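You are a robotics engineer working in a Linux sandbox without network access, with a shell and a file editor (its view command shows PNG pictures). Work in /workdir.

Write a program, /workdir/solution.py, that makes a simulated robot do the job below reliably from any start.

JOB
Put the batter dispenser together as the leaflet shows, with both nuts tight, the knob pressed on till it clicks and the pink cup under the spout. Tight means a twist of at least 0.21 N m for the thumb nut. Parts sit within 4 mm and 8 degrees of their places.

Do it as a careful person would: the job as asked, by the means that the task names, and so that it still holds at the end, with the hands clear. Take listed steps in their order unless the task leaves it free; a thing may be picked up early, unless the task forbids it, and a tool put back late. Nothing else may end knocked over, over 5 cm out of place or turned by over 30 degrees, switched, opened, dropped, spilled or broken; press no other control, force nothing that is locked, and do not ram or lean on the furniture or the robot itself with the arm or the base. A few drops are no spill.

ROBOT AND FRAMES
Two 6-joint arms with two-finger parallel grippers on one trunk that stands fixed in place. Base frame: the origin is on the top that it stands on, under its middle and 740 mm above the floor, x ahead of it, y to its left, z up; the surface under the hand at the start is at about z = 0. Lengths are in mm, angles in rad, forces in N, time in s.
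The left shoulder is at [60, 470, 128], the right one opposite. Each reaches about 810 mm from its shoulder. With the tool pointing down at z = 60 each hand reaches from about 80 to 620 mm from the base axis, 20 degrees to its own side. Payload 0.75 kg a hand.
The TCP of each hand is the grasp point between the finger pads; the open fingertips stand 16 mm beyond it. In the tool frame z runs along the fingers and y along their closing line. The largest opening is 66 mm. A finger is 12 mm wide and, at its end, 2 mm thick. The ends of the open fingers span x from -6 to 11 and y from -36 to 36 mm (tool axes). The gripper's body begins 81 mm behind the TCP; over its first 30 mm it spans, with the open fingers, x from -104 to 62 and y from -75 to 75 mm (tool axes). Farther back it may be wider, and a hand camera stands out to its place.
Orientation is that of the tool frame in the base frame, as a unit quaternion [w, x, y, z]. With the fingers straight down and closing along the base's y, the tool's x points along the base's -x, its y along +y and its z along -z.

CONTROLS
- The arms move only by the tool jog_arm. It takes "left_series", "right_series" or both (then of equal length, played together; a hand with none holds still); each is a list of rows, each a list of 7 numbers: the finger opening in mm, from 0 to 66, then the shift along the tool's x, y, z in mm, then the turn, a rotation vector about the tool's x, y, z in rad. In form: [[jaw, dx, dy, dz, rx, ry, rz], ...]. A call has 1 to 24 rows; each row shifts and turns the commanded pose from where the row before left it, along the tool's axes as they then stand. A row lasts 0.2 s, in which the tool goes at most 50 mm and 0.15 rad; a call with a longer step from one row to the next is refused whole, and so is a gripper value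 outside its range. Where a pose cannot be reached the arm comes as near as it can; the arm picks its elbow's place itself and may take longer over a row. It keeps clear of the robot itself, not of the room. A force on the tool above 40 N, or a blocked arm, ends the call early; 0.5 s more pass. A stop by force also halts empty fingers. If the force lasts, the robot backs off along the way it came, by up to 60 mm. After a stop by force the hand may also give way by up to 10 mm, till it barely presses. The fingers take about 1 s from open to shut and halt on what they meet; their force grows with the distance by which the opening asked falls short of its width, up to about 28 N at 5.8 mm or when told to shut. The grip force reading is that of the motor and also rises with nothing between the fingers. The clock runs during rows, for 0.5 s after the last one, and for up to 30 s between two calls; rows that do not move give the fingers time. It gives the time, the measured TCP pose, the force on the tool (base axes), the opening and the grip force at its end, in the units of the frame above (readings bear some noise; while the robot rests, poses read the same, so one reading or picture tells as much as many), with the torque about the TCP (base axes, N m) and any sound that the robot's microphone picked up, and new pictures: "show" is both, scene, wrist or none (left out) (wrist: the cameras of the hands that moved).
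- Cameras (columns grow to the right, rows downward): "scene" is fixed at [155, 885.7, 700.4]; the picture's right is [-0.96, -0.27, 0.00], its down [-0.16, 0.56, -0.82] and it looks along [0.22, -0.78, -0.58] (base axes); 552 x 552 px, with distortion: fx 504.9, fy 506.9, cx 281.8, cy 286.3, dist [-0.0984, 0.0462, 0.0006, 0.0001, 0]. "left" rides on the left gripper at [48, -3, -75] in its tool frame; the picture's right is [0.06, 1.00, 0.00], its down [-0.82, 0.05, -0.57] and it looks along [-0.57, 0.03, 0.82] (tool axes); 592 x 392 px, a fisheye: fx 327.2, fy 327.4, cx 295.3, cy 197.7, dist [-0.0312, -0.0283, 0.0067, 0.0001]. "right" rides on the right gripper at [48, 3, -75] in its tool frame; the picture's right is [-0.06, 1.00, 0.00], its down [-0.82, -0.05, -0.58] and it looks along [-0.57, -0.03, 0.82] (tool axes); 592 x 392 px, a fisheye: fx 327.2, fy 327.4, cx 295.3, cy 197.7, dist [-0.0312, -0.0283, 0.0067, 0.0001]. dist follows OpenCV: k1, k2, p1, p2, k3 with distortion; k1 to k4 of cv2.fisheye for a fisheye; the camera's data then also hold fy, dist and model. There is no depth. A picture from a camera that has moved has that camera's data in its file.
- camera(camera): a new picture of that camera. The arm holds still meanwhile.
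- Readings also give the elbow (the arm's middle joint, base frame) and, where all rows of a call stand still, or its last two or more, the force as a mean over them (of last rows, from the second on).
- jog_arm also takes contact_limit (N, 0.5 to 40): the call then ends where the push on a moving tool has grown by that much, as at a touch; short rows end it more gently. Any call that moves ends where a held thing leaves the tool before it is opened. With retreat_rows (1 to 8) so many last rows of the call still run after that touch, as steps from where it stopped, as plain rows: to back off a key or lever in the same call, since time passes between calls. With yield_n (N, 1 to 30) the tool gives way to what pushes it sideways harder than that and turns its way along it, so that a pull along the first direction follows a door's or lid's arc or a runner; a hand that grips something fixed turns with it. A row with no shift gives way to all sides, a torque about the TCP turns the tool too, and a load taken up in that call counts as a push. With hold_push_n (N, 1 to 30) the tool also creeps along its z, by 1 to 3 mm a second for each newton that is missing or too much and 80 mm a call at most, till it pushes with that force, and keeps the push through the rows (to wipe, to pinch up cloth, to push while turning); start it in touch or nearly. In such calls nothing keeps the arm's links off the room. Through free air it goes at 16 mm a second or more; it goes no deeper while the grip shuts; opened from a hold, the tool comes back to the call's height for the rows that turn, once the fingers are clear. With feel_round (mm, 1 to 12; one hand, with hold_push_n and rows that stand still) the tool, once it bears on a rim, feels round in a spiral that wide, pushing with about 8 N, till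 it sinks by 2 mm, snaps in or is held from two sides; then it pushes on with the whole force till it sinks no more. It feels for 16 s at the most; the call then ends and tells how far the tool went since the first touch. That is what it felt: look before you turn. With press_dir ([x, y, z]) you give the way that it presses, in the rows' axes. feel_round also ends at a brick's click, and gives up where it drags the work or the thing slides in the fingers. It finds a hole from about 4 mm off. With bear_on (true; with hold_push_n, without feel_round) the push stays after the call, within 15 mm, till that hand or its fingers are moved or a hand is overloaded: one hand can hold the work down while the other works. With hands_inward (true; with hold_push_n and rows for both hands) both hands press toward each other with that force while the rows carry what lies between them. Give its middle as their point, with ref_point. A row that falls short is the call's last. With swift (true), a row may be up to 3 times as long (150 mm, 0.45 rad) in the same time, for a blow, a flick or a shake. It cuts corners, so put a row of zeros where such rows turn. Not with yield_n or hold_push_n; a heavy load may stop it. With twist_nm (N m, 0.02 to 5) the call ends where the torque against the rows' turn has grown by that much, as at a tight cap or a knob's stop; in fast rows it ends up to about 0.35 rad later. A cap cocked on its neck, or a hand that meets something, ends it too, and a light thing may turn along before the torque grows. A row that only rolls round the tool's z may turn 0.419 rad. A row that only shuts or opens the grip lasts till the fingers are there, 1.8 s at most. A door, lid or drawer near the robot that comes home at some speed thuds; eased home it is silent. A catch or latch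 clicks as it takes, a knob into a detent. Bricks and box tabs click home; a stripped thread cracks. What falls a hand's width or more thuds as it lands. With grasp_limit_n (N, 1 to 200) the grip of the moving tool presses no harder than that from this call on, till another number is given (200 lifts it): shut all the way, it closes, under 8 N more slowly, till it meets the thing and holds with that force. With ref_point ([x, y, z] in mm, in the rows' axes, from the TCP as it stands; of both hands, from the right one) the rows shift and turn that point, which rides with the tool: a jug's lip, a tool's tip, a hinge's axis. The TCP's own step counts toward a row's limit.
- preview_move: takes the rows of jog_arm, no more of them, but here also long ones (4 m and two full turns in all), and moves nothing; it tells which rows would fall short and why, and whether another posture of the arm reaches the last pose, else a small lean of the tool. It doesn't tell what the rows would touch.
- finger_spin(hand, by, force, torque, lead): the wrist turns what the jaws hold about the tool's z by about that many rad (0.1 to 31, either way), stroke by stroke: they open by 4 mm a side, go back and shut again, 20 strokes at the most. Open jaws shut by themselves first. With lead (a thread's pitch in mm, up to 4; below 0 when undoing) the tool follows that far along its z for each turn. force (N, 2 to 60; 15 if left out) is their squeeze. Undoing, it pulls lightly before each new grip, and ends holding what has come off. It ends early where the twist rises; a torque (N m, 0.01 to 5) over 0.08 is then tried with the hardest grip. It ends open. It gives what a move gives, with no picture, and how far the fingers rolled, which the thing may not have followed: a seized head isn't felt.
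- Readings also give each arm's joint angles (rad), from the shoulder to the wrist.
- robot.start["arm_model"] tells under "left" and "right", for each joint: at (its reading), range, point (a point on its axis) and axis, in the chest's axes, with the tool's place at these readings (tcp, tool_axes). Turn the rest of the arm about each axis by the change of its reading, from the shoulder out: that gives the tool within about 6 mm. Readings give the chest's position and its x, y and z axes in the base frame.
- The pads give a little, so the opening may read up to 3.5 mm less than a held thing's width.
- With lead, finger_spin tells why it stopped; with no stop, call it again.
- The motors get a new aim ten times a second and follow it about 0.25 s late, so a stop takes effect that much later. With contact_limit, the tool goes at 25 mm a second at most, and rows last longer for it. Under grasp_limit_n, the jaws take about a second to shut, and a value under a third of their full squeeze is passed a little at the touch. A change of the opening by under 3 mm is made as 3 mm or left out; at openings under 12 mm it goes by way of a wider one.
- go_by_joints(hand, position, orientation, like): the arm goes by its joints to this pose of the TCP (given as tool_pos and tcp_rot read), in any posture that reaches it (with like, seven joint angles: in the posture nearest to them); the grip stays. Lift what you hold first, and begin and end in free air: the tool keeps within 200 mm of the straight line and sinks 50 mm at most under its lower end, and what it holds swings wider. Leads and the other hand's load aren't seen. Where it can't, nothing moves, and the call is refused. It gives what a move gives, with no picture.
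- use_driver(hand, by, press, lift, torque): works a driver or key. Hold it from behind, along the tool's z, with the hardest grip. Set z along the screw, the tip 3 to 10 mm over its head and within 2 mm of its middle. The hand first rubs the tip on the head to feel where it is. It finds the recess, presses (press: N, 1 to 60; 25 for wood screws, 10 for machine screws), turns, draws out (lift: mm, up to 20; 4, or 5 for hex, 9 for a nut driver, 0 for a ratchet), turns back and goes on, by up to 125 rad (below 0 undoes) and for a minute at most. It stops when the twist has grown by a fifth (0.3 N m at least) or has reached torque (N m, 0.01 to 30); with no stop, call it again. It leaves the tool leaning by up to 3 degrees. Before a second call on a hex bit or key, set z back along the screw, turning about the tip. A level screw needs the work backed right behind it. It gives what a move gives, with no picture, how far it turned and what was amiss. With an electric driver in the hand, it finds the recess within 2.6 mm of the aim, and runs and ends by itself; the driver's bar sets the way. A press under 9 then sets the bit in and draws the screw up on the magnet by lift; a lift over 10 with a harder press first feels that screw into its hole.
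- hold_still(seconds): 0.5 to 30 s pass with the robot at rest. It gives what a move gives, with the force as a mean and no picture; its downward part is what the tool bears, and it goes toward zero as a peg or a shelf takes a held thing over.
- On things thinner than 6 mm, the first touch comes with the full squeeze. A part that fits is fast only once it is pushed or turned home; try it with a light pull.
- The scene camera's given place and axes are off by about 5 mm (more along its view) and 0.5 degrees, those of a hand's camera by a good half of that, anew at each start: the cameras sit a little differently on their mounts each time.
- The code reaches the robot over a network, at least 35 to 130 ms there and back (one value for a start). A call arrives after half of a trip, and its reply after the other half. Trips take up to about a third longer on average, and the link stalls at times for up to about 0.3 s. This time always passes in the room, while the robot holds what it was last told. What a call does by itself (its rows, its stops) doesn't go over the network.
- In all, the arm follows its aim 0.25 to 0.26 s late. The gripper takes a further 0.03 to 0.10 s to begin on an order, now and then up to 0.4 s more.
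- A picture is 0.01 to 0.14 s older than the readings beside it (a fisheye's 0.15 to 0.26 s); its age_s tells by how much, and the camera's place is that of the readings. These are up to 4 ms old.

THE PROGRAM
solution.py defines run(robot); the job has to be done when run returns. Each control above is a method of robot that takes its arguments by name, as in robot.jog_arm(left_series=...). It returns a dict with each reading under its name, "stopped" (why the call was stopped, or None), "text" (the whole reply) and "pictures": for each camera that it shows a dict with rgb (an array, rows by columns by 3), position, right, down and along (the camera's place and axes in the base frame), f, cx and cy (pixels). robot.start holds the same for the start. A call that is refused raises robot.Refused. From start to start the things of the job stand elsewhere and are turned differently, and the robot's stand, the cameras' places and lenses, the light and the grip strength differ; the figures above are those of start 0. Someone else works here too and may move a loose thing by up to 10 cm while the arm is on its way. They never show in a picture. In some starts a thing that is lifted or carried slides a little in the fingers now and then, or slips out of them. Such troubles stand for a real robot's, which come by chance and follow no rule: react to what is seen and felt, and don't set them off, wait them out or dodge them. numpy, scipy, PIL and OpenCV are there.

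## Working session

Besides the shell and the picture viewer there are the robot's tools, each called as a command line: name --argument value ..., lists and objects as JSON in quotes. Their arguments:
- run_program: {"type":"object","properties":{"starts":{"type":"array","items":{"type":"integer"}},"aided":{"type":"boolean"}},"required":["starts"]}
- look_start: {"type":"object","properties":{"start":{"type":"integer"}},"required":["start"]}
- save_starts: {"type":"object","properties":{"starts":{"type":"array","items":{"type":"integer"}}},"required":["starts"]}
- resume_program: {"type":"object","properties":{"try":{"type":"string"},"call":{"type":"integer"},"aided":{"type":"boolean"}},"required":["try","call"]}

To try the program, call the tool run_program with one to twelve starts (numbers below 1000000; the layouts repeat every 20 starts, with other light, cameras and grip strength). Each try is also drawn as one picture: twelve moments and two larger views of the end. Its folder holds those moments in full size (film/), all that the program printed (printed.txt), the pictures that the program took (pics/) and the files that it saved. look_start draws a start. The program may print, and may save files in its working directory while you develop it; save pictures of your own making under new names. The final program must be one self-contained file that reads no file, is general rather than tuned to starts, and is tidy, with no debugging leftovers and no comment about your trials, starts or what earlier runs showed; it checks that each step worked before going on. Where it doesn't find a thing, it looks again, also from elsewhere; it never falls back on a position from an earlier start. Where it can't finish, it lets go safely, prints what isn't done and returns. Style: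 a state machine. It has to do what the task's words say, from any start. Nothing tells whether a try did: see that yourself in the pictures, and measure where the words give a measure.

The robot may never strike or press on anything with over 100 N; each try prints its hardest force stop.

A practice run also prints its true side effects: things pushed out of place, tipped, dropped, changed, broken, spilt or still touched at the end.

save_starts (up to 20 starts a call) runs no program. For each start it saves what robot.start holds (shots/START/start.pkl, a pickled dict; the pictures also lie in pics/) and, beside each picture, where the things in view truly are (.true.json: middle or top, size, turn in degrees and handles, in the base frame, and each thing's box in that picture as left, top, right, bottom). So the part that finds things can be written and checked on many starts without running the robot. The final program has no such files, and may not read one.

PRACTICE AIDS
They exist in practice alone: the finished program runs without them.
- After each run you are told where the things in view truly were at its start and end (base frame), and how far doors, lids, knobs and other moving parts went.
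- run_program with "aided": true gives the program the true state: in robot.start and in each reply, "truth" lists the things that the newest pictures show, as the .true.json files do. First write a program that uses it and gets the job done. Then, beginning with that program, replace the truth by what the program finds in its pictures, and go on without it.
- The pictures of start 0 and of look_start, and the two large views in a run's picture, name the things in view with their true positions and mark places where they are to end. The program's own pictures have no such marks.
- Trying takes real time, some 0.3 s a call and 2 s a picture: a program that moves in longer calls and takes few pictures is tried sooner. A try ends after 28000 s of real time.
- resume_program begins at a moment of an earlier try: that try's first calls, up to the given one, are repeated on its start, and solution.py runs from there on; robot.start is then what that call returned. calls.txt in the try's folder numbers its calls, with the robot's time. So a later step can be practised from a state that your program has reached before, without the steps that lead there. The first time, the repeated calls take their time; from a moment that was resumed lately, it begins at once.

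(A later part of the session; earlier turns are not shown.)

```bash
cd /workdir; cat src/40_arm.py src/50_view.py src/60_world.py
```

```text
# ----------------------------------------------------------------------------- arms

UPPER_ARM, FOREARM, TOOL = np.array([59.55, 0, 300.0]), 300.0, 200.0
JOINT_RANGE = np.array([[-3.05, 3.05], [-1.81, 1.22], [0.04, 3.10], [-3.05, 3.05], [-1.83, 2.19], [-3.05, 3.05]])


class Arm:
    """Kinematics of one arm, with the corrections learnt for its joints, base and camera."""

    SPREAD = np.r_[[0.012, 0.012, 0.015, 0.03, 0.025, 0.025], [3.0] * 3, [0.008] * 3, [3.0] * 3, [0.006] * 3]

    def __init__(self, side):
        self.side = side
        self.nominal_base = self.base = pose((60, 470 * side, 128.1))
        along, right = unit([-0.5748, 0.0351 * side, 0.8175]), unit([0.0604 * side, 0.9982, 0])
        down = unit(np.cross(along, right))
        self.nominal_mount = self.mount = pose((47.9, -2.8 * side, -75.3), np.c_[np.cross(down, along), down, along])
        self.offsets = np.zeros(6)

    def absorb(self, step):
        self.offsets = self.offsets + step[:6]
        self.base, self.mount = nudged(self.base, step[6:12]), nudged(self.mount, step[12:])

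    def links(self, joints, true=True):
        """Frames at the six joints and at the TCP, for one posture or a stack of them."""
        joints = np.asarray(joints, float) + (self.offsets if true else 0)
        frame, frames = self.base if true else self.nominal_base, []
        steps = (0 * Z, 0 * Z, UPPER_ARM, FOREARM * Z, 0 * Z, 0 * Z)
        for i, step in enumerate(steps):
            roll = i in (0, 3, 5)
            angle = joints[..., i] * (-self.side if roll else 1)
            a, b = (0, 1) if roll else (2, 0)
            link = np.tile(pose(step), angle.shape + (1, 1))
            link[..., a, a] = link[..., b, b] = np.cos(angle)
            link[..., b, a], link[..., a, b] = np.sin(angle), -np.sin(angle)
            frame = frame @ link
            frames.append(frame)
        return frames + [frame @ pose(TOOL * Z)]

    def tool(self, joints, true=True):
        return self.links(joints, true)[6]

    def jacobian(self, joints, true=True):
        """Motion of the tool about the origin for each joint."""
        frames = self.links(joints, true)
        axes = [-self.side * frames[i][:3, 2] if i in (0, 3, 5) else frames[i][:3, 1] for i in range(6)]
        return np.array([np.r_[np.cross(frame[:3, 3], axis), axis] for frame, axis in zip(frames, axes)]).T

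    def sensitivity(self, joints, camera):
        """Motion of the tool, or of its camera, for each correction."""
        lens = twists(self.tool(joints) @ self.mount) if camera else np.zeros((6, 6))
        return np.hstack([self.jacobian(joints), twists(self.base), lens])

    def postures(self, tool, true=True, margin=0.03):
        """The postures, elbow up, that put the tool there."""
        tool = inverse(self.base if true else self.nominal_base) @ tool
        wrist = tool[:3, 3] - TOOL * tool[:3, 2]
        upper, crank = norm(UPPER_ARM), np.arctan2(UPPER_ARM[0], UPPER_ARM[2])
        cosine = (wrist @ wrist - upper ** 2 - FOREARM ** 2) / (2 * upper * FOREARM)
        if abs(cosine) > 1:
            return []
        heading, bend = np.arctan2(wrist[1], wrist[0]), np.arccos(cosine)
        stoop = np.arctan2(norm(wrist[:2]), wrist[2]) - np.arctan2(FOREARM * np.sin(bend), upper + FOREARM * cosine)
        rest = (turn(Z * heading) @ turn(Y * (stoop + bend))).T @ tool[:3, :3]
        roll, spin = np.arctan2(rest[1, 2], rest[0, 2]), np.arctan2(rest[2, 1], -rest[2, 0])
        pitch, sense, out = np.arccos(np.clip(rest[2, 2], -1, 1)), -self.side, []
        for flip in (0, 1):
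            joints = np.array([sense * heading, stoop - crank, bend + crank, sense * roll + flip * np.pi,
                               pitch * (1 - 2 * flip), sense * spin + flip * np.pi])
            joints = wrap(joints - (self.offsets if true else 0))
            if (joints > JOINT_RANGE[:, 0] + margin).all() and (joints < JOINT_RANGE[:, 1] - margin).all():
                out.append(joints)
        return out

    def posture_near(self, tool, like, true=True, margin=0.03):
        return min(self.postures(tool, true, margin), key=lambda joints: abs(joints - like).sum(), default=None)

    def read_posture(self, angles, position, rotation, spread):
        """Merges the joint readings with a reading of the tool's pose, good to spread (mm, rad)."""
        tool = self.tool(angles, False)
        slope = self.jacobian(angles, False)
        slope[:3] -= skew(tool[:3, 3]) @ slope[3:]
        weight = 1 / np.repeat(spread, 3)
        miss = np.r_[position - tool[:3, 3], turn_of(rotation @ tool[:3, :3].T)] * weight
        slope = slope * weight[:, None]
        return angles + np.linalg.solve(slope.T @ slope + np.eye(6) / 0.0005 ** 2, slope.T @ miss)


# ------------------------------------------------------------------------- pictures

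COARSE = 5


def sample(image, pixels):
    flat = np.asarray(pixels, np.float32).reshape(-1, 2)
    padded = np.vstack([flat, np.zeros((256 - len(flat) % 256, 2), np.float32)]).reshape(-1, 256, 2)
    out = cv2.remap(image, padded, None, cv2.INTER_LINEAR, borderMode=cv2.BORDER_REPLICATE)
    return out.reshape(padded.size // 2, -1)[:len(flat)].reshape(pixels.shape[:-1] + image.shape[2:])


def structure(image, blur):
    """The direction of the edges at each pixel, at twice its angle, and their energy."""
    gx, gy = [np.atleast_3d(cv2.Sobel(image, cv2.CV_32F, i, 1 - i, scale=1 / 8)) for i in (1, 0)]
    return cv2.GaussianBlur(np.dstack([(gx * gx - gy * gy).sum(2), 2 * (gx * gy).sum(2), (gx * gx + gy * gy).sum(2)]), (0, 0), blur)


def camera_pose(picture):
    u, _, v = np.linalg.svd(np.c_[picture["right"], picture["down"], picture["along"]])
    return pose(picture["position"], u @ v)


class Mount:
    """The place of a fixed camera, or a small shake of a single picture."""

    def __init__(self, at):
        self.pose = at

    def absorb(self, step):
        self.pose = nudged(self.pose, step)


class View:
    """One picture, with the postures and openings of the arms when it was taken."""

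    def __init__(self, picture, owner, joints, openings):
        self.owner, self.joints, self.openings = owner, joints, openings
        self.rgb, self.shake = np.asarray(picture["rgb"]), Mount(np.eye(4))
        self.focal, self.centre = np.array([picture["f"], picture["fy"]]), np.array([picture["cx"], picture["cy"]])
        self.distortion, self.fisheye = np.array(picture["dist"], float), picture["model"] == "fisheye"
        self.image = cv2.GaussianBlur(16 * np.sqrt(self.rgb.astype(np.float32) + 8), (0, 0), 0.7)
        self.free = np.zeros(self.rgb.shape[:2], np.float32)
        self.free[3:-3, 3:-3] = 1
        self.cache = {}
        self.locate()
        if self.fisheye:
            self.mask_fingers()

    def locate(self):
        if self.fisheye:
            self.pose = self.owner.tool(self.joints[self.owner]) @ self.owner.mount @ self.shake.pose
        else:
            self.pose = self.owner.pose @ self.shake.pose
        self.eye = self.pose[:3, 3]

    def mask_fingers(self):
        rows, columns = np.indices(self.free.shape)
        hidden = (np.hypot(columns - self.centre[0], rows - self.centre[1]) > 0.95 * self.focal[0]).astype(np.uint8)
        for hull in finger_hulls(round(self.openings[self.owner])):
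            points = local(self.owner.mount, hull.skin(4))
            points = points[points[:, 2] > 0.3 * norm(points)]
            if len(points) > 2:
                cv2.fillConvexPoly(hidden, cv2.convexHull(self.pixels(points).round().astype(np.int32)), 1)
        self.free *= 1 - cv2.dilate(hidden, np.ones((7, 7), np.uint8))

    def pixels(self, points):
        k = self.distortion
        if self.fisheye:
            radius = norm(points[..., :2]) + 1e-9
            angle = np.minimum(np.arctan2(radius, points[..., 2]), 1.5)
            s = angle * angle
            gain = angle * (1 + s * (k[0] + s * (k[1] + s * (k[2] + s * k[3])))) / radius
            return points[..., :2] * gain[..., None] * self.focal + self.centre
        flat = points[..., :2] / np.maximum(points[..., 2:], 1e-3)
        s = np.minimum((flat * flat).sum(-1, keepdims=True), 2)
        slant = 2 * (flat @ k[[3, 2]])[..., None]
        return (flat * (1 + s * (k[0] + s * (k[1] + s * k[4])) + slant) + s * k[[3, 2]]) * self.focal + self.centre

    def project(self, points):
        return self.pixels(local(self.pose, points))

    def rays(self, pixels):
        lens = np.array([[self.focal[0], 0, self.centre[0]], [0, self.focal[1], self.centre[1]], [0, 0, 1]])
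        undistort = cv2.fisheye.undistortPoints if self.fisheye else cv2.undistortPoints
        flat = undistort(np.asarray(pixels, float).reshape(-1, 1, 2), lens, self.distortion).reshape(-1, 2)
        return unit(np.c_[flat, np.ones(len(flat))]) @ self.pose[:3, :3].T

    def normals(self, points, tangents):
        pixels = self.project(points)
        along = unit(self.project(points + 0.1 * tangents) - pixels)
        return pixels, np.stack([along[..., 1], -along[..., 0]], -1)

    def slopes(self, points, normals):
        """Pixels along the normals for each motion of the points about the origin."""
        moved = self.project(points[:, None] + 0.01 * np.eye(3)) - self.project(points)[:, None]
        gain = (moved * normals[:, None]).sum(2) / 0.01
        return np.c_[gain, np.cross(points, gain)]

    def tints(self):
        """A mask for each colour of the scene; the table's green sets the white balance."""
        logs = np.log(cv2.GaussianBlur(self.rgb.astype(np.float32), (0, 0), 0.8) + 4)
        warm, cool = logs[..., 0] - logs[..., 1], logs[..., 2] - logs[..., 1]
        level = logs.max(2) - np.percentile(logs.max(2)[self.free > 0], 70)
        table = (warm < -0.1) & (abs(cool + 0.13) < 0.15) & (level > -0.6)
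        if table.sum() > 3000:
            warm, cool = warm - np.median(warm[table]) - 0.22, cool - np.median(cool[table]) - 0.13
        lit, yellow = level > -0.85, warm - cool
        timber = lit & (yellow > 0.28) & (warm < 0.4)
        limit = 0.6 * np.median(yellow[timber]) if timber.sum() > 3000 else 0.26
        neutral = (yellow < limit) & (yellow > -0.25) & (warm > -0.11) & (warm < 0.25)
        masks = dict(green=lit & (warm < -0.13) & (cool < 0.02), wood=lit & (yellow > limit) & (warm < 0.4) & (cool < -0.12),
                     pale=neutral & (level > -0.45), steel=neutral, black=~lit & (abs(warm) < 0.3) & (abs(yellow) < 0.3),
                     blue=(level > -1.2) & (yellow < -0.35), red=(warm > 0.45) & (cool < 0.12 * warm) & (cool > -0.3 * warm),
                     pink=(warm > 0.3) & (cool > 0.1 * warm))
        tensor = structure(logs.mean(2, keepdims=True), 1.5)
        masks["glint"] = np.clip(np.sqrt((tensor[..., 2] - norm(tensor[..., :2])).clip(0) / 2) / 0.02 - 0.6, 0, 1)
        return {name: (mask * self.free).astype(np.float32) for name, mask in masks.items()}

    def shores(self):
        """A picture whose only edges lie between wood and table."""
        green, wood = [cv2.distanceTransform((cv2.blur(self.tints[name], (5, 5)) < 0.7).astype(np.uint8), cv2.DIST_L2, 3)
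                       for name in ("green", "wood")]
        return np.clip(green - wood, -3, 3)[..., None] * 10

    def edges(self, pixels, normals, reach):
        """Distance along each normal to the likeliest edge, and that edge's strength."""
        image = self.image if reach < COARSE else self.shores
        span = int(np.ceil(2 * reach)) + 2
        steps = np.arange(-span, span + 0.1, 0.5)
        across = pixels[:, None] + steps[:, None] * normals[:, None]
        along = (normals[:, ::-1] * [-1, 1])[:, None]
        profile = sum(sample(image, across + k * along) for k in (-1, 0, 1)) / 3
        strength, steps = norm(profile[:, 2:] - profile[:, :-2]), steps[2:-2]
        a, b, c = strength[:, :-2], strength[:, 1:-1], strength[:, 2:]
        merit = np.where((b > a) & (b >= c), b / (b + 10) * np.exp(-0.5 * (steps / reach) ** 2), 0)
        best = (np.arange(len(pixels)), merit.argmax(1))
        a, b, c = a[best], b[best], c[best]
        return steps[best[1]] + 0.25 * (a - c) / np.minimum(a - 2 * b + c, -1e-6), np.where(merit[best] > 0, b, 0)

    def agreement(self, pixels, normals, blur, glint=False):
        """How well the picture's edges near the pixels lie across the normals, -1 to 1."""
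        if (blur, glint) not in self.cache:
            tensor = structure(40 * cv2.GaussianBlur(self.tints["glint"], (0, 0), 2) if glint else self.image, 0.7)
            grain = tensor[..., :2] / (tensor[..., 2:] + 25) * self.free[..., None]
            self.cache[blur, glint] = cv2.GaussianBlur(grain, (0, 0), blur)
        grain = sample(self.cache[blur, glint], pixels)
        nx, ny = normals[..., 0], normals[..., 1]
        return grain[..., 0] * (nx * nx - ny * ny) + grain[..., 1] * 2 * nx * ny

    def match(self, pixels, normals, search, glint):
        """Slides an outline over the picture, whole if the search is wide, else side by side: distances and weights."""
        steps = np.linspace(-search, search, 25 if search > 8 else 17)
        shifts = np.stack(np.meshgrid(steps, steps), -1).reshape(-1, 2)
        merits = self.agreement(pixels + shifts[:, None], normals, 1.5 if search > 8 else 0.5, glint)
        out = pixels - pixels.mean(0)
        sides = (np.arctan2(out[:, 1], out[:, 0]) * 3 / np.pi + 3).astype(int) * (search <= 8 and len(pixels) > 90)
        miss, weight = np.zeros((2, len(pixels)))
        for side in np.unique(sides):
            merit = merits[:, sides == side].mean(1) * (1 - 0.1 * (norm(shifts) / search) ** 2)
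            miss[sides == side] = normals[sides == side] @ shifts[merit.argmax()]
            weight[sides == side] = 0.1 * max(merit.max() - 0.15, 0)
        return miss, weight


# ------------------------------------------------------------------------ the world

CLEARLY_SEEN = 0.55


def spread(across, up, tilt, spin=0.0):
    return np.array([across, across, up, tilt, tilt, spin]) + 1e-4


class Part:
    """A rigid thing. Its frame is given in the world, or in the tool of the arm that holds it."""

    def __init__(self, name):
        self.name, self.solids, self.grip = name, SOLIDS[name](), GRIPS.get(name)
        self.skin = np.vstack([solid.skin(5 if self.grip else 12) for solid in self.solids])
        self.middle = (self.skin.min(0) + self.skin.max(0)) / 2
        self.reach = norm(self.skin - self.middle).max()
        self.frame, self.holder = None, None

    def absorb(self, step):
        self.frame = nudged(self.frame @ pose(self.middle), step) @ pose(-self.middle)

    def pose_at(self, joints):
        return self.frame if self.holder is None else self.holder.tool(joints[self.holder]) @ self.frame

    def centre(self):
        return place(self.frame, self.middle)

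    def spins(self):
        """The turns about its axis that leave the part as it is."""
        count = 2 if self.name in ("stand", "yoke") else 24
        return [pose(0 * Z, turn(Z * 2 * np.pi * i / count)) for i in range(count)]

    def hides(self, at, points, eye):
        points, eye = local(at, points), local(at, eye)
        way = unit(points - eye)
        near = norm(np.cross(way, self.middle - eye)) < self.reach
        hidden = np.zeros(len(points), bool)
        if near.any():
            hidden[near] = np.any([solid.hides(points[near], eye) for solid in self.solids], 0)
        return hidden

    def outline(self, at, eye, spacing):
        """Points, spacing rad apart, and tangents of the outline that the part does not hide itself."""
        step = spacing * max(norm(local(at, eye) - self.middle), 60)
        points, tangents = joined([solid.outline(local(at, eye), step) for solid in self.solids])
        points, tangents = place(at, points), tangents @ at[:3, :3].T
        shown = ~self.hides(at, points, eye)
        return points[shown], tangents[shown]


class World:
    """Kalman filter over the arms' corrections, the scene camera and the parts' poses."""

    def __init__(self):
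        self.slots, self.covariance, self.parts = {}, np.zeros((0, 0)), []

    def enter(self, item, spread):
        """Gives an item of the state a fresh uncertainty, a vector of spreads or a covariance."""
        size = len(self.covariance)
        if item not in self.slots:
            self.slots[item] = np.arange(size, size + len(spread))
            self.covariance = np.pad(self.covariance, (0, len(spread)))
        self.covariance[self.slots[item]] = self.covariance[:, self.slots[item]] = 0
        self.loosen(item, spread)

    def loosen(self, item, spread):
        spread = np.asarray(spread, float)
        self.covariance[np.ix_(self.slots[item], self.slots[item])] += np.diag(spread ** 2) if spread.ndim == 1 else spread

    def put(self, part, frame, spread, holder=None):
        """Sets a part's frame; spread is along and about the axes of that frame's parent."""
        part.frame, part.holder = frame, holder
        axes = np.kron(np.eye(2), frame[:3, :3].T)
        self.enter(part, axes @ np.diag(np.square(spread)) @ axes.T)
        if part not in self.parts:
            self.parts.append(part)

    def lose(self, part):
        part.frame = part.holder = None
        if part in self.parts:
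            self.parts.remove(part)

    def snapshot(self):
        return self.covariance.copy(), list(self.parts), {item: dict(vars(item)) for item in self.slots}

    def restore(self, snapshot, views=()):
        covariance, self.parts, fields = snapshot[0], list(snapshot[1]), snapshot[2]
        self.covariance[:len(covariance), :len(covariance)] = covariance
        for item, values in fields.items():
            vars(item).update(values)
        for view in views:
            view.locate()

    def visible(self, view, part, at=None, spacing=3.0):
        """Points, pixels and normals of the part's outline, as far as nothing hides it."""
        points, tangents = part.outline(part.pose_at(view.joints) if at is None else at, view.eye, spacing / view.focal[0])
        pixels, normals = view.normals(points, tangents)
        shown = sample(view.free, pixels) > 0.99
        shown[shown] = self.in_sight(view.owner, view.eye, points[shown], part, view.joints, view.openings)
        return points[shown], pixels[shown], normals[shown]

    def in_sight(self, owner, eye, points, but, joints, openings):
        shown = np.ones(len(points), bool)
        for other in self.parts:
            if other is not but and shown.any():
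                shown[shown] = ~other.hides(other.pose_at(joints), points[shown] + 3 * Z * (other.name == "board"), eye)
        for arm in joints:
            if arm is not owner and shown.any():
                shown[shown] = ~arm_hides(arm.links(joints[arm]), openings[arm], points[shown], eye)
        return shown

    def motions(self, view, part):
        """Motion of the part against the camera, for each number of the state."""
        out = np.zeros((6, len(self.covariance)))
        out[:, self.slots[part]] = twists(part.pose_at(view.joints) @ pose(part.middle))
        if part.holder is not None:
            out[:, self.slots[part.holder]] = part.holder.sensitivity(view.joints[part.holder], False)
        if view.fisheye:
            out[:, self.slots[view.owner]] -= view.owner.sensitivity(view.joints[view.owner], True)
        else:
            out[:, self.slots[view.owner]] -= twists(view.owner.pose)
        return out

    def support(self, views, part, at=None):
        """The share of the part's visible outline that lies on edges, and its number of points."""
        found = []
        for view in views:
            _, pixels, normals = self.visible(view, part, at)
            if len(pixels):
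                miss, strength = view.edges(pixels, normals, 1.0)
                found.extend((abs(miss) < 0.9) & (strength > 3))
        return np.mean(found) if found else 0.0, len(found)

    def fit(self, views, parts, reaches=(2.5, 1.5, 1, 1), searches=()):
        """Updates the state from the parts' outlines: first searched for so many pixels, then led to the edges within reach."""
        items = [item for item in self.slots if not isinstance(item, Part) or item.frame is not None]
        size = len(self.covariance)
        prior = np.linalg.inv(self.covariance)
        shake_prior = np.diag(np.repeat([0.15, 0.0005], 3) ** -2.0)
        total, shakes = np.zeros(size), [np.zeros(6) for _ in views]
        for view in views:
            view.shake.pose = np.eye(4)
            view.locate()
        for reach, search in [(search / 2, search) for search in searches] + [(reach, 0) for reach in reaches]:
            terms = [self.edge_terms(view, parts, reach, search) for view in views]
            step, shake_steps = np.zeros(size), [np.zeros(6) for _ in views]
            for _ in range(3):
                information, pull, backs = prior.copy(), -prior @ total, []
                for rows, shake, shake_step in zip(terms, shakes, shake_steps):
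                    both, push = np.zeros((size + 6, size + 6)), np.zeros(size + 6)
                    for slopes, motion, miss, weight in rows:
                        rest = miss - slopes @ (motion @ np.r_[step, shake_step])
                        weight = weight / (1 + (rest / (0.6 * reach)) ** 2) ** (1 if search else 2)
                        both += motion.T @ (slopes.T @ (slopes * weight[:, None])) @ motion
                        push += motion.T @ (slopes.T @ (weight * miss))
                    ease = np.linalg.inv(both[size:, size:] + shake_prior)
                    link, own = both[:size, size:], push[size:] - shake_prior @ shake
                    information += both[:size, :size] - link @ ease @ link.T
                    pull += push[:size] - link @ ease @ own
                    backs.append((ease, link, own))
                step = np.linalg.solve(information, pull)
                shake_steps = [ease @ (own - link.T @ step) for ease, link, own in backs]
            total += step
            for item in items:
                item.absorb(step[self.slots[item]])
            for view, shake, shake_step in zip(views, shakes, shake_steps):
                shake += shake_step
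                view.shake.absorb(shake_step)
                view.locate()
        covariance = np.linalg.inv(information)
        self.covariance = (covariance + covariance.T) / 2

    def edge_terms(self, view, parts, reach, search):
        rows = []
        for part in parts:
            points, pixels, normals = self.visible(view, part)
            if len(points) < 8:
                continue
            if search:
                miss, weight = view.match(pixels, normals, search, part.name == "spring")
            else:
                miss, strength = view.edges(pixels, normals, reach)
                weight = strength / (strength + 8) / reach ** 2 / (1 + len(points) / 120)
            motion = np.c_[self.motions(view, part), -twists(view.pose)]
            rows.append((view.slopes(points, normals), motion, miss, weight))
        return rows
```

```bash
cd /workdir; cat src/70_hand.py src/75_space.py src/78_finder.py
```

```text
# -------------------------------------------------------------------------- the hands

SAG = np.array([0, 46, 19, 100, 70, 0]) * 1e-3
PLAY, PLAY_UNDER_LOAD = np.array([3, 4.6, 3.4, 4, 4, 4]) * 1e-3, np.array([0, 30, 11, 0, 0, 0]) * 1e-3
LEVERS = np.array([450, 500, 400, 150, 220, 110.0])


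class Trouble(Exception):
    """A step did not work out and has to be tried anew."""


def travel(a, b):
    return norm((b - a) * LEVERS)


class Hand(Arm):
    """An arm with soft joints, whose command has to lead it by their sag and dead band."""

    def __init__(self, name, side):
        super().__init__(side)
        self.name, self.jaw, self.drift = name, WIDEST, np.zeros(6)
        self.joints = self.command = self.opening = self.force = None
        self.home = self.postures(pose((290, 380 * side, 330), facing(-0.37 * side, 0.2)))[0]

    def note(self, reply):
        angles = np.delete(reply[self.name + "_joint angles"], 2)
        rotation = Rotation.from_quat(np.roll(reply[self.name + "_tcp_rot"], -1)).as_matrix()
        self.joints = self.read_posture(angles, reply[self.name + "_tool_pos"], rotation, (0.1, 0.002))
        self.opening, self.force = reply[self.name + "_opening"], np.array(reply[self.name + "_wrist_force"])

    def now(self):
        return self.tool(self.joints)

    def shoulder(self):
        return self.base[:3, 3]

    def friction(self, joints):
        """Sag and half the dead band of each joint."""
        weight = place(self.tool(joints, False), -120 * Z)
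        load = self.jacobian(joints, False).T @ np.r_[Z, np.cross(weight, Z)] / 1000
        return SAG * load, PLAY + PLAY_UNDER_LOAD * abs(load)

    def slack(self):
        """Where each command lies in its joint's dead band."""
        return self.command - self.joints - self.friction(self.joints)[0] - self.drift

    def strain(self, point):
        """How far the command of a point of the tool lies beyond what the dead bands explain."""
        slack, play = self.slack(), self.friction(self.joints)[1]
        motion = self.jacobian(self.joints) @ (slack - np.clip(slack, -play, play))
        return motion[:3] + np.cross(motion[3:], place(self.now(), point))

    def commands(self, path):
        """Two commands for each posture: one takes up the dead band, the next one moves."""
        out, command, here = [], self.command, self.joints
        for goal in path:
            sense = np.sign(goal - here) * (abs(goal - here) > 2e-4)
            (sag, play), (next_sag, next_play) = self.friction(here), self.friction(goal)
            ready = command + sense * np.maximum(0.8 * play - sense * (command - here - sag - self.drift), 0)
            command = ready + goal - here + next_sag - sag + sense * (next_play - play)
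            out, here = out + [ready, command], goal
        return out

    def learn(self, step, before):
        """A joint that has just moved freely has its command at the edge of its dead band."""
        moved = np.sign(step) * (self.joints - before) > 1.5e-3
        self.drift += moved * (self.slack() - np.sign(step) * self.friction(self.joints)[1])

    def rows(self, commands):
        frames = self.tool(commands, False)
        steps = np.linalg.inv(frames[:-1]) @ frames[1:]
        return np.c_[np.full(len(steps), self.jaw), steps[:, :3, 3], turn_of(steps[:, :3, :3])]

    def posture_for(self, tool):
        joints = self.posture_near(tool, self.joints)
        if joints is None or abs(joints - self.joints).max() > 1.2:
            raise Trouble("a pose is out of reach")
        return joints

    def correction(self, tool, point, tilt):
        """The posture that puts a point of the tool in its place; the wrist rests while the tilt is fine."""
        if norm(turn_of(tool[:3, :3] @ self.now()[:3, :3].T)) > tilt:
            return self.posture_for(tool)
        joints = self.joints.copy()
        for _ in range(2):
            at, slope = place(self.tool(joints), point), self.jacobian(joints)[:, :3]
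            joints[:3] += np.linalg.solve(slope[:3] - skew(at) @ slope[3:], place(tool, point) - at)
        return joints


class Rig:
    """Moves the hands and takes the pictures."""

    def __init__(self, robot, world):
        self.robot, self.world = robot, world
        self.hands = self.left, self.right = Hand("left", 1), Hand("right", -1)
        self.note(robot.start)
        for hand in self.hands:
            hand.command = hand.joints
            world.enter(hand, hand.SPREAD)

    def other(self, hand):
        return self.right if hand is self.left else self.left

    def note(self, reply):
        self.text = reply["text"]
        for hand in self.hands:
            hand.note(reply)

    def postures(self):
        return {hand: hand.joints for hand in self.hands}

    def openings(self):
        return {hand: hand.opening for hand in self.hands}

    def picture(self, hand):
        picture = self.robot.camera(camera=hand.name)["pictures"][hand.name]
        tool = camera_pose(picture) @ inverse(hand.nominal_mount)
        hand.joints = hand.read_posture(hand.joints, tool[:3, 3], tool[:3, :3], (0.05, 0.0001))
        self.world.loosen(hand, np.r_[np.full(6, 1e-4), np.zeros(12)])
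        return View(picture, hand, self.postures(), self.openings())

    def play(self, tracks, stride=35.0, rest=1, **options):
        """Runs the hands' commands through their tracks of joint commands, in step with each other."""
        dense = {hand: [hand.command] for hand in tracks}
        for goals in zip(*tracks.values()):
            lines = {hand: np.linspace(dense[hand][-1], goal, 9) for hand, goal in zip(tracks, goals)}
            rows = np.vstack([hand.rows(commands) for hand, commands in lines.items()])
            count = int(8.5 * max(norm(rows[:, 1:4]).max() / stride, norm(rows[:, 4:]).max() / 0.12)) + 1
            for hand, commands in lines.items():
                dense[hand].extend(np.linspace(commands[0], commands[-1], count + 1)[1:])
        dense = {hand: np.array(commands + commands[-1:] * rest) for hand, commands in dense.items()}
        for first in range(0, max(map(len, dense.values())) - 1, 24):
            parts = {hand: commands[first:first + 25] for hand, commands in dense.items()}
            reply = self.robot.jog_arm(**{hand.name + "_series": hand.rows(part).tolist() for hand, part in parts.items()}, **options)
            self.note(reply)
            for hand, part in parts.items():
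                hand.command = hand.posture_near(hand.tool(part[-1], False), hand.joints, False, -1)
            if reply["stopped"] or any(travel(hand.command, hand.joints) > 120 for hand in tracks):
                self.resync(*tracks)
                raise Trouble("a move was stopped: %s" % reply["stopped"])

    def resync(self, *hands):
        for hand in hands:
            hand.command, hand.drift = hand.joints, np.zeros(6)

    def move(self, paths, stride=35.0, free=True):
        """Takes the hands along their paths of postures, which have the same length."""
        before = {hand: ([hand.joints] + list(path))[-2] for hand, path in paths.items()}
        self.play({hand: hand.commands(path) for hand, path in paths.items()}, stride)
        for hand, path in paths.items():
            if free:
                hand.learn(path[-1] - before[hand], before[hand])

    def settle(self, hand, tool, point=0 * Z, tolerance=0.8, tilt=0.02, tries=8, free=True):
        """Creeps up on a near pose; returns the distance that is left."""
        for left in range(tries, -1, -1):
            miss = norm(place(tool, point) - place(hand.now(), point))
            leaning = norm(turn_of(tool[:3, :3] @ hand.now()[:3, :3].T)) > tilt
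            if not left or (miss < tolerance and not leaning):
                return miss
            self.move({hand: [hand.correction(tool, point, tilt if left > tries // 2 else 3 * tilt)]}, 12, free)

    def glide(self, hand, tool, stride=15.0, free=True):
        """Goes straight to a near pose."""
        start = hand.now()
        count = int(norm(tool[:3, 3] - start[:3, 3]) / 40) + 1
        self.move({hand: [hand.posture_for(blend(start, tool, (i + 1) / count)) for i in range(count)]}, stride, free)

    def set_jaws(self, hands, opening, force=200):
        for hand in hands:
            hand.jaw = opening
        self.play({hand: [hand.command] for hand in hands}, rest=6 if force < 20 else 4, grasp_limit_n=force)


# ------------------------------------------------------------------------- free space

ROOMY, TALLEST, CEILING = 50.0, 215.0, 680.0
FIXTURES = [tube(0, radius, height, (x, y, 0)).skin(20) for x, y, radius, height in
            ((60, 470, 105, 25), (60, -470, 105, 25), (60, 470, 65, 120), (60, -470, 65, 120), (0, 0, 60, 90))]
FIXTURES.append(place(pose(70 * Z, turn(-0.33 * Y)), tube(0, 45, 700, 0 * Z).skin(25)))
BOX_EDGES = HAND_BODY[2].skin(20)


def ground(board, points, edge=0.0):
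    """Height to keep above: the board, the bare table, or the clutter and the wall beyond it."""
    if board.frame is None:
        return np.where(abs(points[:, 1]) < 420, TALLEST, 90.0) * (points[:, 0] > 130)
    x, y, _ = local(board.frame, points).T
    on_board = (abs(x) < BOARD_HALF[0] + edge) & (abs(y) < BOARD_HALF[1] + edge)
    return np.where(x > 380, CEILING, np.where(y < -420, 90.0, BOARD_TOP * on_board))


def discomfort(joints):
    """Grows toward the joints' limits and the postures in which the arm moves badly."""
    ends = np.minimum(joints - JOINT_RANGE[:, 0], JOINT_RANGE[:, 1] - joints)
    near = np.r_[0.35 - ends, 0.75 - joints[2], joints[2] - 2.2, 0.6 - abs(joints[4])].clip(0)
    return 0.3 * abs(joints[3]) + 0.12 * abs(joints[5]) + 8 * near @ near


class Space:
    """What one arm, with its load, has to keep clear of."""

    def __init__(self, hand, board, obstacles, opening, load=None):
        self.hand, self.board, self.fingers = hand, board, finger_hulls(round(opening))
        points = np.vstack(FIXTURES + obstacles)
        self.points = points[points[:, 2] > ground(board, points, -2) + 1.5]
        sparse = self.points[::5]
        self.sparse = sparse[norm(sparse[:, :2] - hand.shoulder()[:2]) > 110]
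        self.corners = np.vstack([hull.corners for hull in self.fingers + HAND_BODY])
        self.spare = np.where(self.corners[:, 2] < -60, 5.0, 0.0)
        self.load = None if load is None else cKDTree(load)
        if load is not None:
            self.corners = np.vstack([self.corners, load[::7]])
            self.spare = np.pad(self.spare, (0, len(load[::7])))
        self.low, self.high = self.corners.min(0) - ROOMY, self.corners.max(0) + ROOMY

    def gap(self, joints):
        """The least clearance in this posture, up to ROOMY."""
        frames = self.hand.links(joints)
        shoulder, elbow, wrist = [frame[:3, 3] for frame in frames[1:4]]
        corners, box = place(frames[6], self.corners), place(frames[6], BOX_EDGES)
        if norm((wrist - shoulder)[:2]) < 140 or segment_gap(box, elbow, wrist).min() < 30:
            return -ROOMY
        gaps = [ROOMY, (corners[:, 2] - ground(self.board, corners) - self.spare).min(), CEILING - max(corners[:, 2].max(), elbow[2]),
                segment_gap(corners, shoulder, elbow).min() - LINK_RADII[0],
                segment_gap(self.sparse, shoulder, elbow).min() - LINK_RADII[0],
                segment_gap(self.sparse, elbow, wrist).min() - LINK_RADII[1]]
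        near = local(frames[6], self.points)
        near = near[((near > self.low) & (near < self.high)).all(1)]
        if len(near) and min(gaps) > 0:
            gaps += [hull.gap(near).min() for hull in self.fingers] + [hull.gap(near).min() - 5 for hull in HAND_BODY]
            if self.load is not None:
                gaps.append(self.load.query(near, distance_upper_bound=ROOMY)[0].min() - 2)
        return min(gaps)

    def along(self, tools, margin, like=None):
        """Postures through the tool poses that keep the margin, or None."""
        path = []
        for tool in tools:
            options = self.hand.postures(tool, margin=0.08)
            joints = min(options, key=discomfort if like is None else functools.partial(travel, like), default=None)
            if joints is None or joints[2] < 0.35 or abs(joints[4]) < 0.25 or (path and abs(joints - like).max() > 0.6):
                return None
            path, like = path + [joints], joints
        return path if all(self.gap(joints) > margin for joints in path) else None

    def route(self, start, goal, margin=24.0):
        """Waypoints to the goal; the margin shrinks only toward ends that lie nearer to things."""
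        ends = [(joints, self.gap(joints) - 1.5) for joints in (start, goal)]

        def spare(joints):
            return self.gap(joints) - min(margin, *(gap + 0.08 * travel(joints, end) for end, gap in ends))

        def passable(a, b):
            share, length = 0.0, travel(a, b) + 1e-6
            while share < 1:
                room = spare(a + (b - a) * share)
                if room < 0:
                    return False
                share += max(room, 9) / length
            return True

        if passable(start, goal):
            return [goal]
        dice, nodes = np.random.default_rng(0), [start, goal, self.hand.home]
        for end, rise in itertools.product((start, goal), (40, 90, 160)):
            tool = self.hand.tool(end)
            ways = [self.hand.posture_near(shifted(tool, way * rise), end) for way in (Z, -tool[:3, 2])]
            nodes += [joints for joints in ways + [end - np.eye(6)[1] * rise / 400] if joints is not None]
        verdicts = {}
        for spread in (0.15, 0.3, 0.45):
            nodes += [start + (goal - start) * dice.random() + dice.normal([0, -spread, 0, 0, 0, 0], spread) for _ in range(24)]
            inside = [(joints > JOINT_RANGE[:, 0] + 0.1).all() and (joints < JOINT_RANGE[:, 1] - 0.1).all() for joints in nodes]
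            usable = np.array([i < 2 or (inside[i] and spare(joints) >= 0) for i, joints in enumerate(nodes)])
            lengths = (travel(np.array(nodes)[:, None], np.array(nodes)) + 60) * np.outer(usable, usable)
            for _ in range(150):
                for edge in [edge for edge, good in verdicts.items() if not good]:
                    lengths[edge] = 0
                before, chain = shortest_path(lengths, indices=0, return_predecessors=True)[1], [1]
                while chain[0] > 0:
                    chain.insert(0, before[chain[0]])
                if chain[0] < 0:
                    break
                for edge in zip(chain, chain[1:]):
                    if edge not in verdicts:
                        verdicts[edge] = passable(nodes[edge[0]], nodes[edge[1]])
                    if not verdicts[edge]:
                        break
                else:
                    return [nodes[i] for i in chain[1:]]
        return None


# ----------------------------------------------------------------------------- finding

def table_grid(step):
    xs, ys = np.arange(60, 760, step), np.arange(-560, 560, step)
    return np.stack(np.meshgrid(xs, ys, [0.0], indexing="ij"), -1)[:, :, 0]


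def colour_share(masks, colour, points):
    """In what share of the views, each within its mask, a point has the colour; near views count for more."""
    hits, total = np.zeros(points.shape[:-1]), np.zeros(points.shape[:-1])
    for view, mask in masks.items():
        pixels = view.project(points)
        weight = sample(mask, pixels) * (250 / norm(points - view.eye).clip(250)) ** 2
        hits += weight * sample(view.tints[colour], pixels)
        total += weight
    return hits / (total + 0.15)


def attitudes(part):
    """The rotations in which a part is looked for."""
    if part.name == "leaflet":
        return [turn(Z * yaw * DEG) @ turn(Y * LEAFLET_LEAN) for yaw in range(-30, 31, 5)]
    if part.name in ("stand", "yoke"):
        return [turn(Z * yaw * DEG) for yaw in range(0, 180, 5)]
    tilts = dict(funnel=(0, 66, 75, 180), rod=(0, 84, 96), spring=(0, 90), lid=(0, 17, 150, 180)).get(part.name, (0, 22, 48, 75, 100, 135, 180))
    return [turn(Z * heading) @ turn(Y * tilt * DEG) for tilt in tilts
            for heading in np.linspace(0, 2 * np.pi, 1 + int((14 + part.reach / 4) * np.sin(tilt * DEG)), endpoint=False)]


class Finder:
    """Finds parts by their colour, then by their outline, in several views at once."""

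    def __init__(self, world, board):
        self.world, self.board, self.dice = world, board, np.random.default_rng(0)

    def find_board(self, views):
        """Finds the board as wood on green, and calibrates the arms on it."""
        grid, masks, options = table_grid(8), {view: view.free for view in views}, []
        wood = (colour_share(masks, "wood", grid) - colour_share(masks, "green", grid)).astype(np.float32)
        offsets = np.stack(np.meshgrid(*[np.arange(-480, 481, 8)] * 2, [0], indexing="ij"), -1)[:, :, 0]
        for yaw in np.arange(-45, 46, 2) * DEG:
            beyond = (abs(offsets @ turn(Z * yaw))[..., :2] - BOARD_HALF).max(-1)
            merit = cv2.filter2D(wood, -1, -np.sign(beyond) * (abs(beyond) < 48), borderType=cv2.BORDER_CONSTANT)
            options.append((merit.max(), pose(grid.reshape(-1, 3)[merit.argmax()], turn(Z * yaw))))
        self.world.put(self.board, max(options, key=lambda option: option[0])[1], spread(15, 0.2, 0.0005, 0.04))
        self.world.fit(views, [self.board], (24, 16, 10, 6, 4, 3, 2, 1.5, 1))
        return self.world.support(views, self.board)[0] > 0.5

    def floor(self, points):
        """The height of what a thing at these points would lie on."""
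        height = BOARD_TOP * (abs(local(self.board.frame, points)[..., :2]) < BOARD_HALF).all(-1)
        for part in self.world.parts:
            if part.name == "stand":
                on_plate = (abs(local(part.frame, points)[..., :2]) < PLATE_HALF).all(-1)
                height = np.where(on_plate, part.frame[2, 3] + PLATE_TOP, height)
        return height

    def unexplained(self, view, colour):
        """The mask of a view without the known things that might have this colour."""
        mask, clouds = view.free.copy(), list(FIXTURES)
        for part in self.world.parts:
            if colour in ("steel", "glint", "black", "pale") or COLOURS.get(part.name) in (colour, "pink") or part.name == "leaflet":
                flat = part is self.board or (part.name == "stand" and colour != "steel")
                clouds += [place(part.pose_at(view.joints), solid.skin(8)) for solid in part.solids[flat:]]
        for cloud in clouds:
            cloud = cloud[local(view.pose, cloud)[:, 2] > 0]
            if len(cloud) > 2:
                cv2.fillConvexPoly(mask, cv2.convexHull(view.project(cloud).round().astype(np.int32)), 0)
        return cv2.erode(mask, np.ones((7, 7), np.uint8))

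    def spots(self, views, part, count):
        """Places on the table that have the part's colour and that nothing known explains."""
        step = np.clip(part.reach / 8, 3, 8)
        grid = table_grid(step)
        heights = dict(leaflet=(50,), stand=(22,), funnel=(45, 100), rod=(8, 39), spring=(7, 14)).get(part.name, (part.middle[2],))
        masks, merit = {view: self.unexplained(view, COLOURS[part.name]) for view in views}, 0
        x, y, _ = local(self.board.frame, grid).transpose(2, 0, 1)
        for height in heights:
            share = colour_share(masks, COLOURS[part.name], grid + Z * (self.floor(grid)[..., None] + height)) * (x < 330) * (abs(y) < 430)
            blur = min(part.reach, 100 if part.name != "rod" else 12) / 3 / step
            merit = np.maximum(merit, cv2.GaussianBlur(share, (0, 0), blur) - 0.5 * cv2.GaussianBlur(share, (0, 0), 3 * blur))
        peaks = (merit == cv2.dilate(merit, np.ones((7, 7), np.uint8))) & (merit > max(0.04, 0.3 * merit.max()))
        return sorted(zip(merit[peaks], grid[peaks]), key=lambda peak: -peak[0])[:count]

    def merits(self, views, part, frame, motions, blur):
        """How well the part's outline matches, after each of some small motions (4 x 4) of the frame."""
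        edges, total = 0, 1e-6
        for view in views:
            points, tangents = part.outline(frame, view.eye, max(part.reach / 12, 3) / 300)
            if len(points) > 8:
                pixels, normals = view.project(points @ motions[:, :3, :3].transpose(0, 2, 1) + motions[:, None, :3, 3]), view.normals(points, tangents)[1]
                edges += view.agreement(pixels, normals, blur, part.name == "spring").sum(1)
                total += 0.7 * sample(view.free, pixels).sum(1) + 0.3 * len(points)
        return edges / total + np.zeros(len(motions))

    def polish(self, views, part, frame, doubt):
        """Climbs to the nearest pose that matches well: (merit, frame)."""
        for blur, share in ((3, 1.0), (2, 0.6), (2, 0.4), (1, 0.25), (1, 0.15)):
            steps, middle = self.dice.normal(0, share * doubt, (120, 6)), place(frame, part.middle)
            steps[0] = 0
            motions = np.tile(np.eye(4), (len(steps), 1, 1))
            motions[:, :3, :3] = Rotation.from_rotvec(steps[:, 3:]).as_matrix()
            motions[:, :3, 3] = steps[:, :3] + middle - motions[:, :3, :3] @ middle
            merits = self.merits(views, part, frame, motions, blur)
            frame = motions[merits.argmax()] @ frame
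        return merits.max(), frame

    def poses_at(self, views, part, spot):
        """The likeliest poses of a part that lies near a spot: (merit, frame) each."""
        centre = spot + Z * (self.floor(spot) + min(part.middle[2], 50))
        views = [view for view in views if sample(view.free, view.project(centre[None]))[0] > 0] or views
        views = sorted(views, key=lambda view: norm(view.eye - centre))[:5]
        reach = dict(leaflet=160, funnel=40, rod=90, stand=30, yoke=40).get(part.name, 8)
        steps = np.linspace(-reach, reach, int(np.sqrt(reach) * 1.1) * 2 + 1)
        motions = np.array([pose((x, y, 0)) for x in steps for y in steps])
        found = []
        for rotation in attitudes(part):
            frame = pose(spot - rotation @ part.middle, rotation)
            skin = place(frame, part.skin)
            frame[2, 3] += (self.floor(skin) - skin[:, 2]).max()
            for rise in dict(yoke=(0, 12), stand=(0, -6)).get(part.name, (0,)):
                merits = self.merits(views, part, shifted(frame, rise * Z), motions, 3 if reach > 8 else 1.5)
                found.append((merits.max(), shifted(motions[merits.argmax()] @ frame, rise * Z)))
        doubt = spread(steps[1] - steps[0], 3, 0, 0) + np.r_[0, 0, 0, np.full(3, min(5 / part.reach, 0.2))]
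        return [self.polish(views, part, frame, doubt) for _, frame in sorted(found, key=lambda option: -option[0])[:4]]

    def find(self, views, part):
        """Enters the part where the views show it; tells whether they do."""
        self.world.lose(part)
        found, fits = [], []
        for tint, spot in self.spots(views, part, 3):
            if tint ** 2 * 0.6 > max([score for score, _ in found], default=0):
                found += [(merit * tint ** 2, frame) for merit, frame in self.poses_at(views, part, spot)]
        tilt = min(4 / part.reach, 0.15)
        for score, frame in sorted(found, key=lambda option: -option[0])[:4]:
            saved = self.world.snapshot()
            self.world.put(part, frame, spread(3, 3, tilt, tilt))
            self.world.fit(views, [part], (2.5, 2, 1.5, 1, 1))
            support, count = self.world.support(views, part)
            log("     ", part.name, "score %.2f support %.2f" % (score, support), count, place(part.frame, part.middle), "tilt %.0f" % (lean(part.frame) / DEG))
            if support > CLEARLY_SEEN - 0.1 and count > 20 and score > 0.03:
                fits.append((support + 0.5 * score, self.world.snapshot()))
            self.world.restore(saved, views)
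            self.world.lose(part)
        if fits:
            self.world.restore(max(fits, key=lambda fit: fit[0])[1], views)
        return bool(fits)
```

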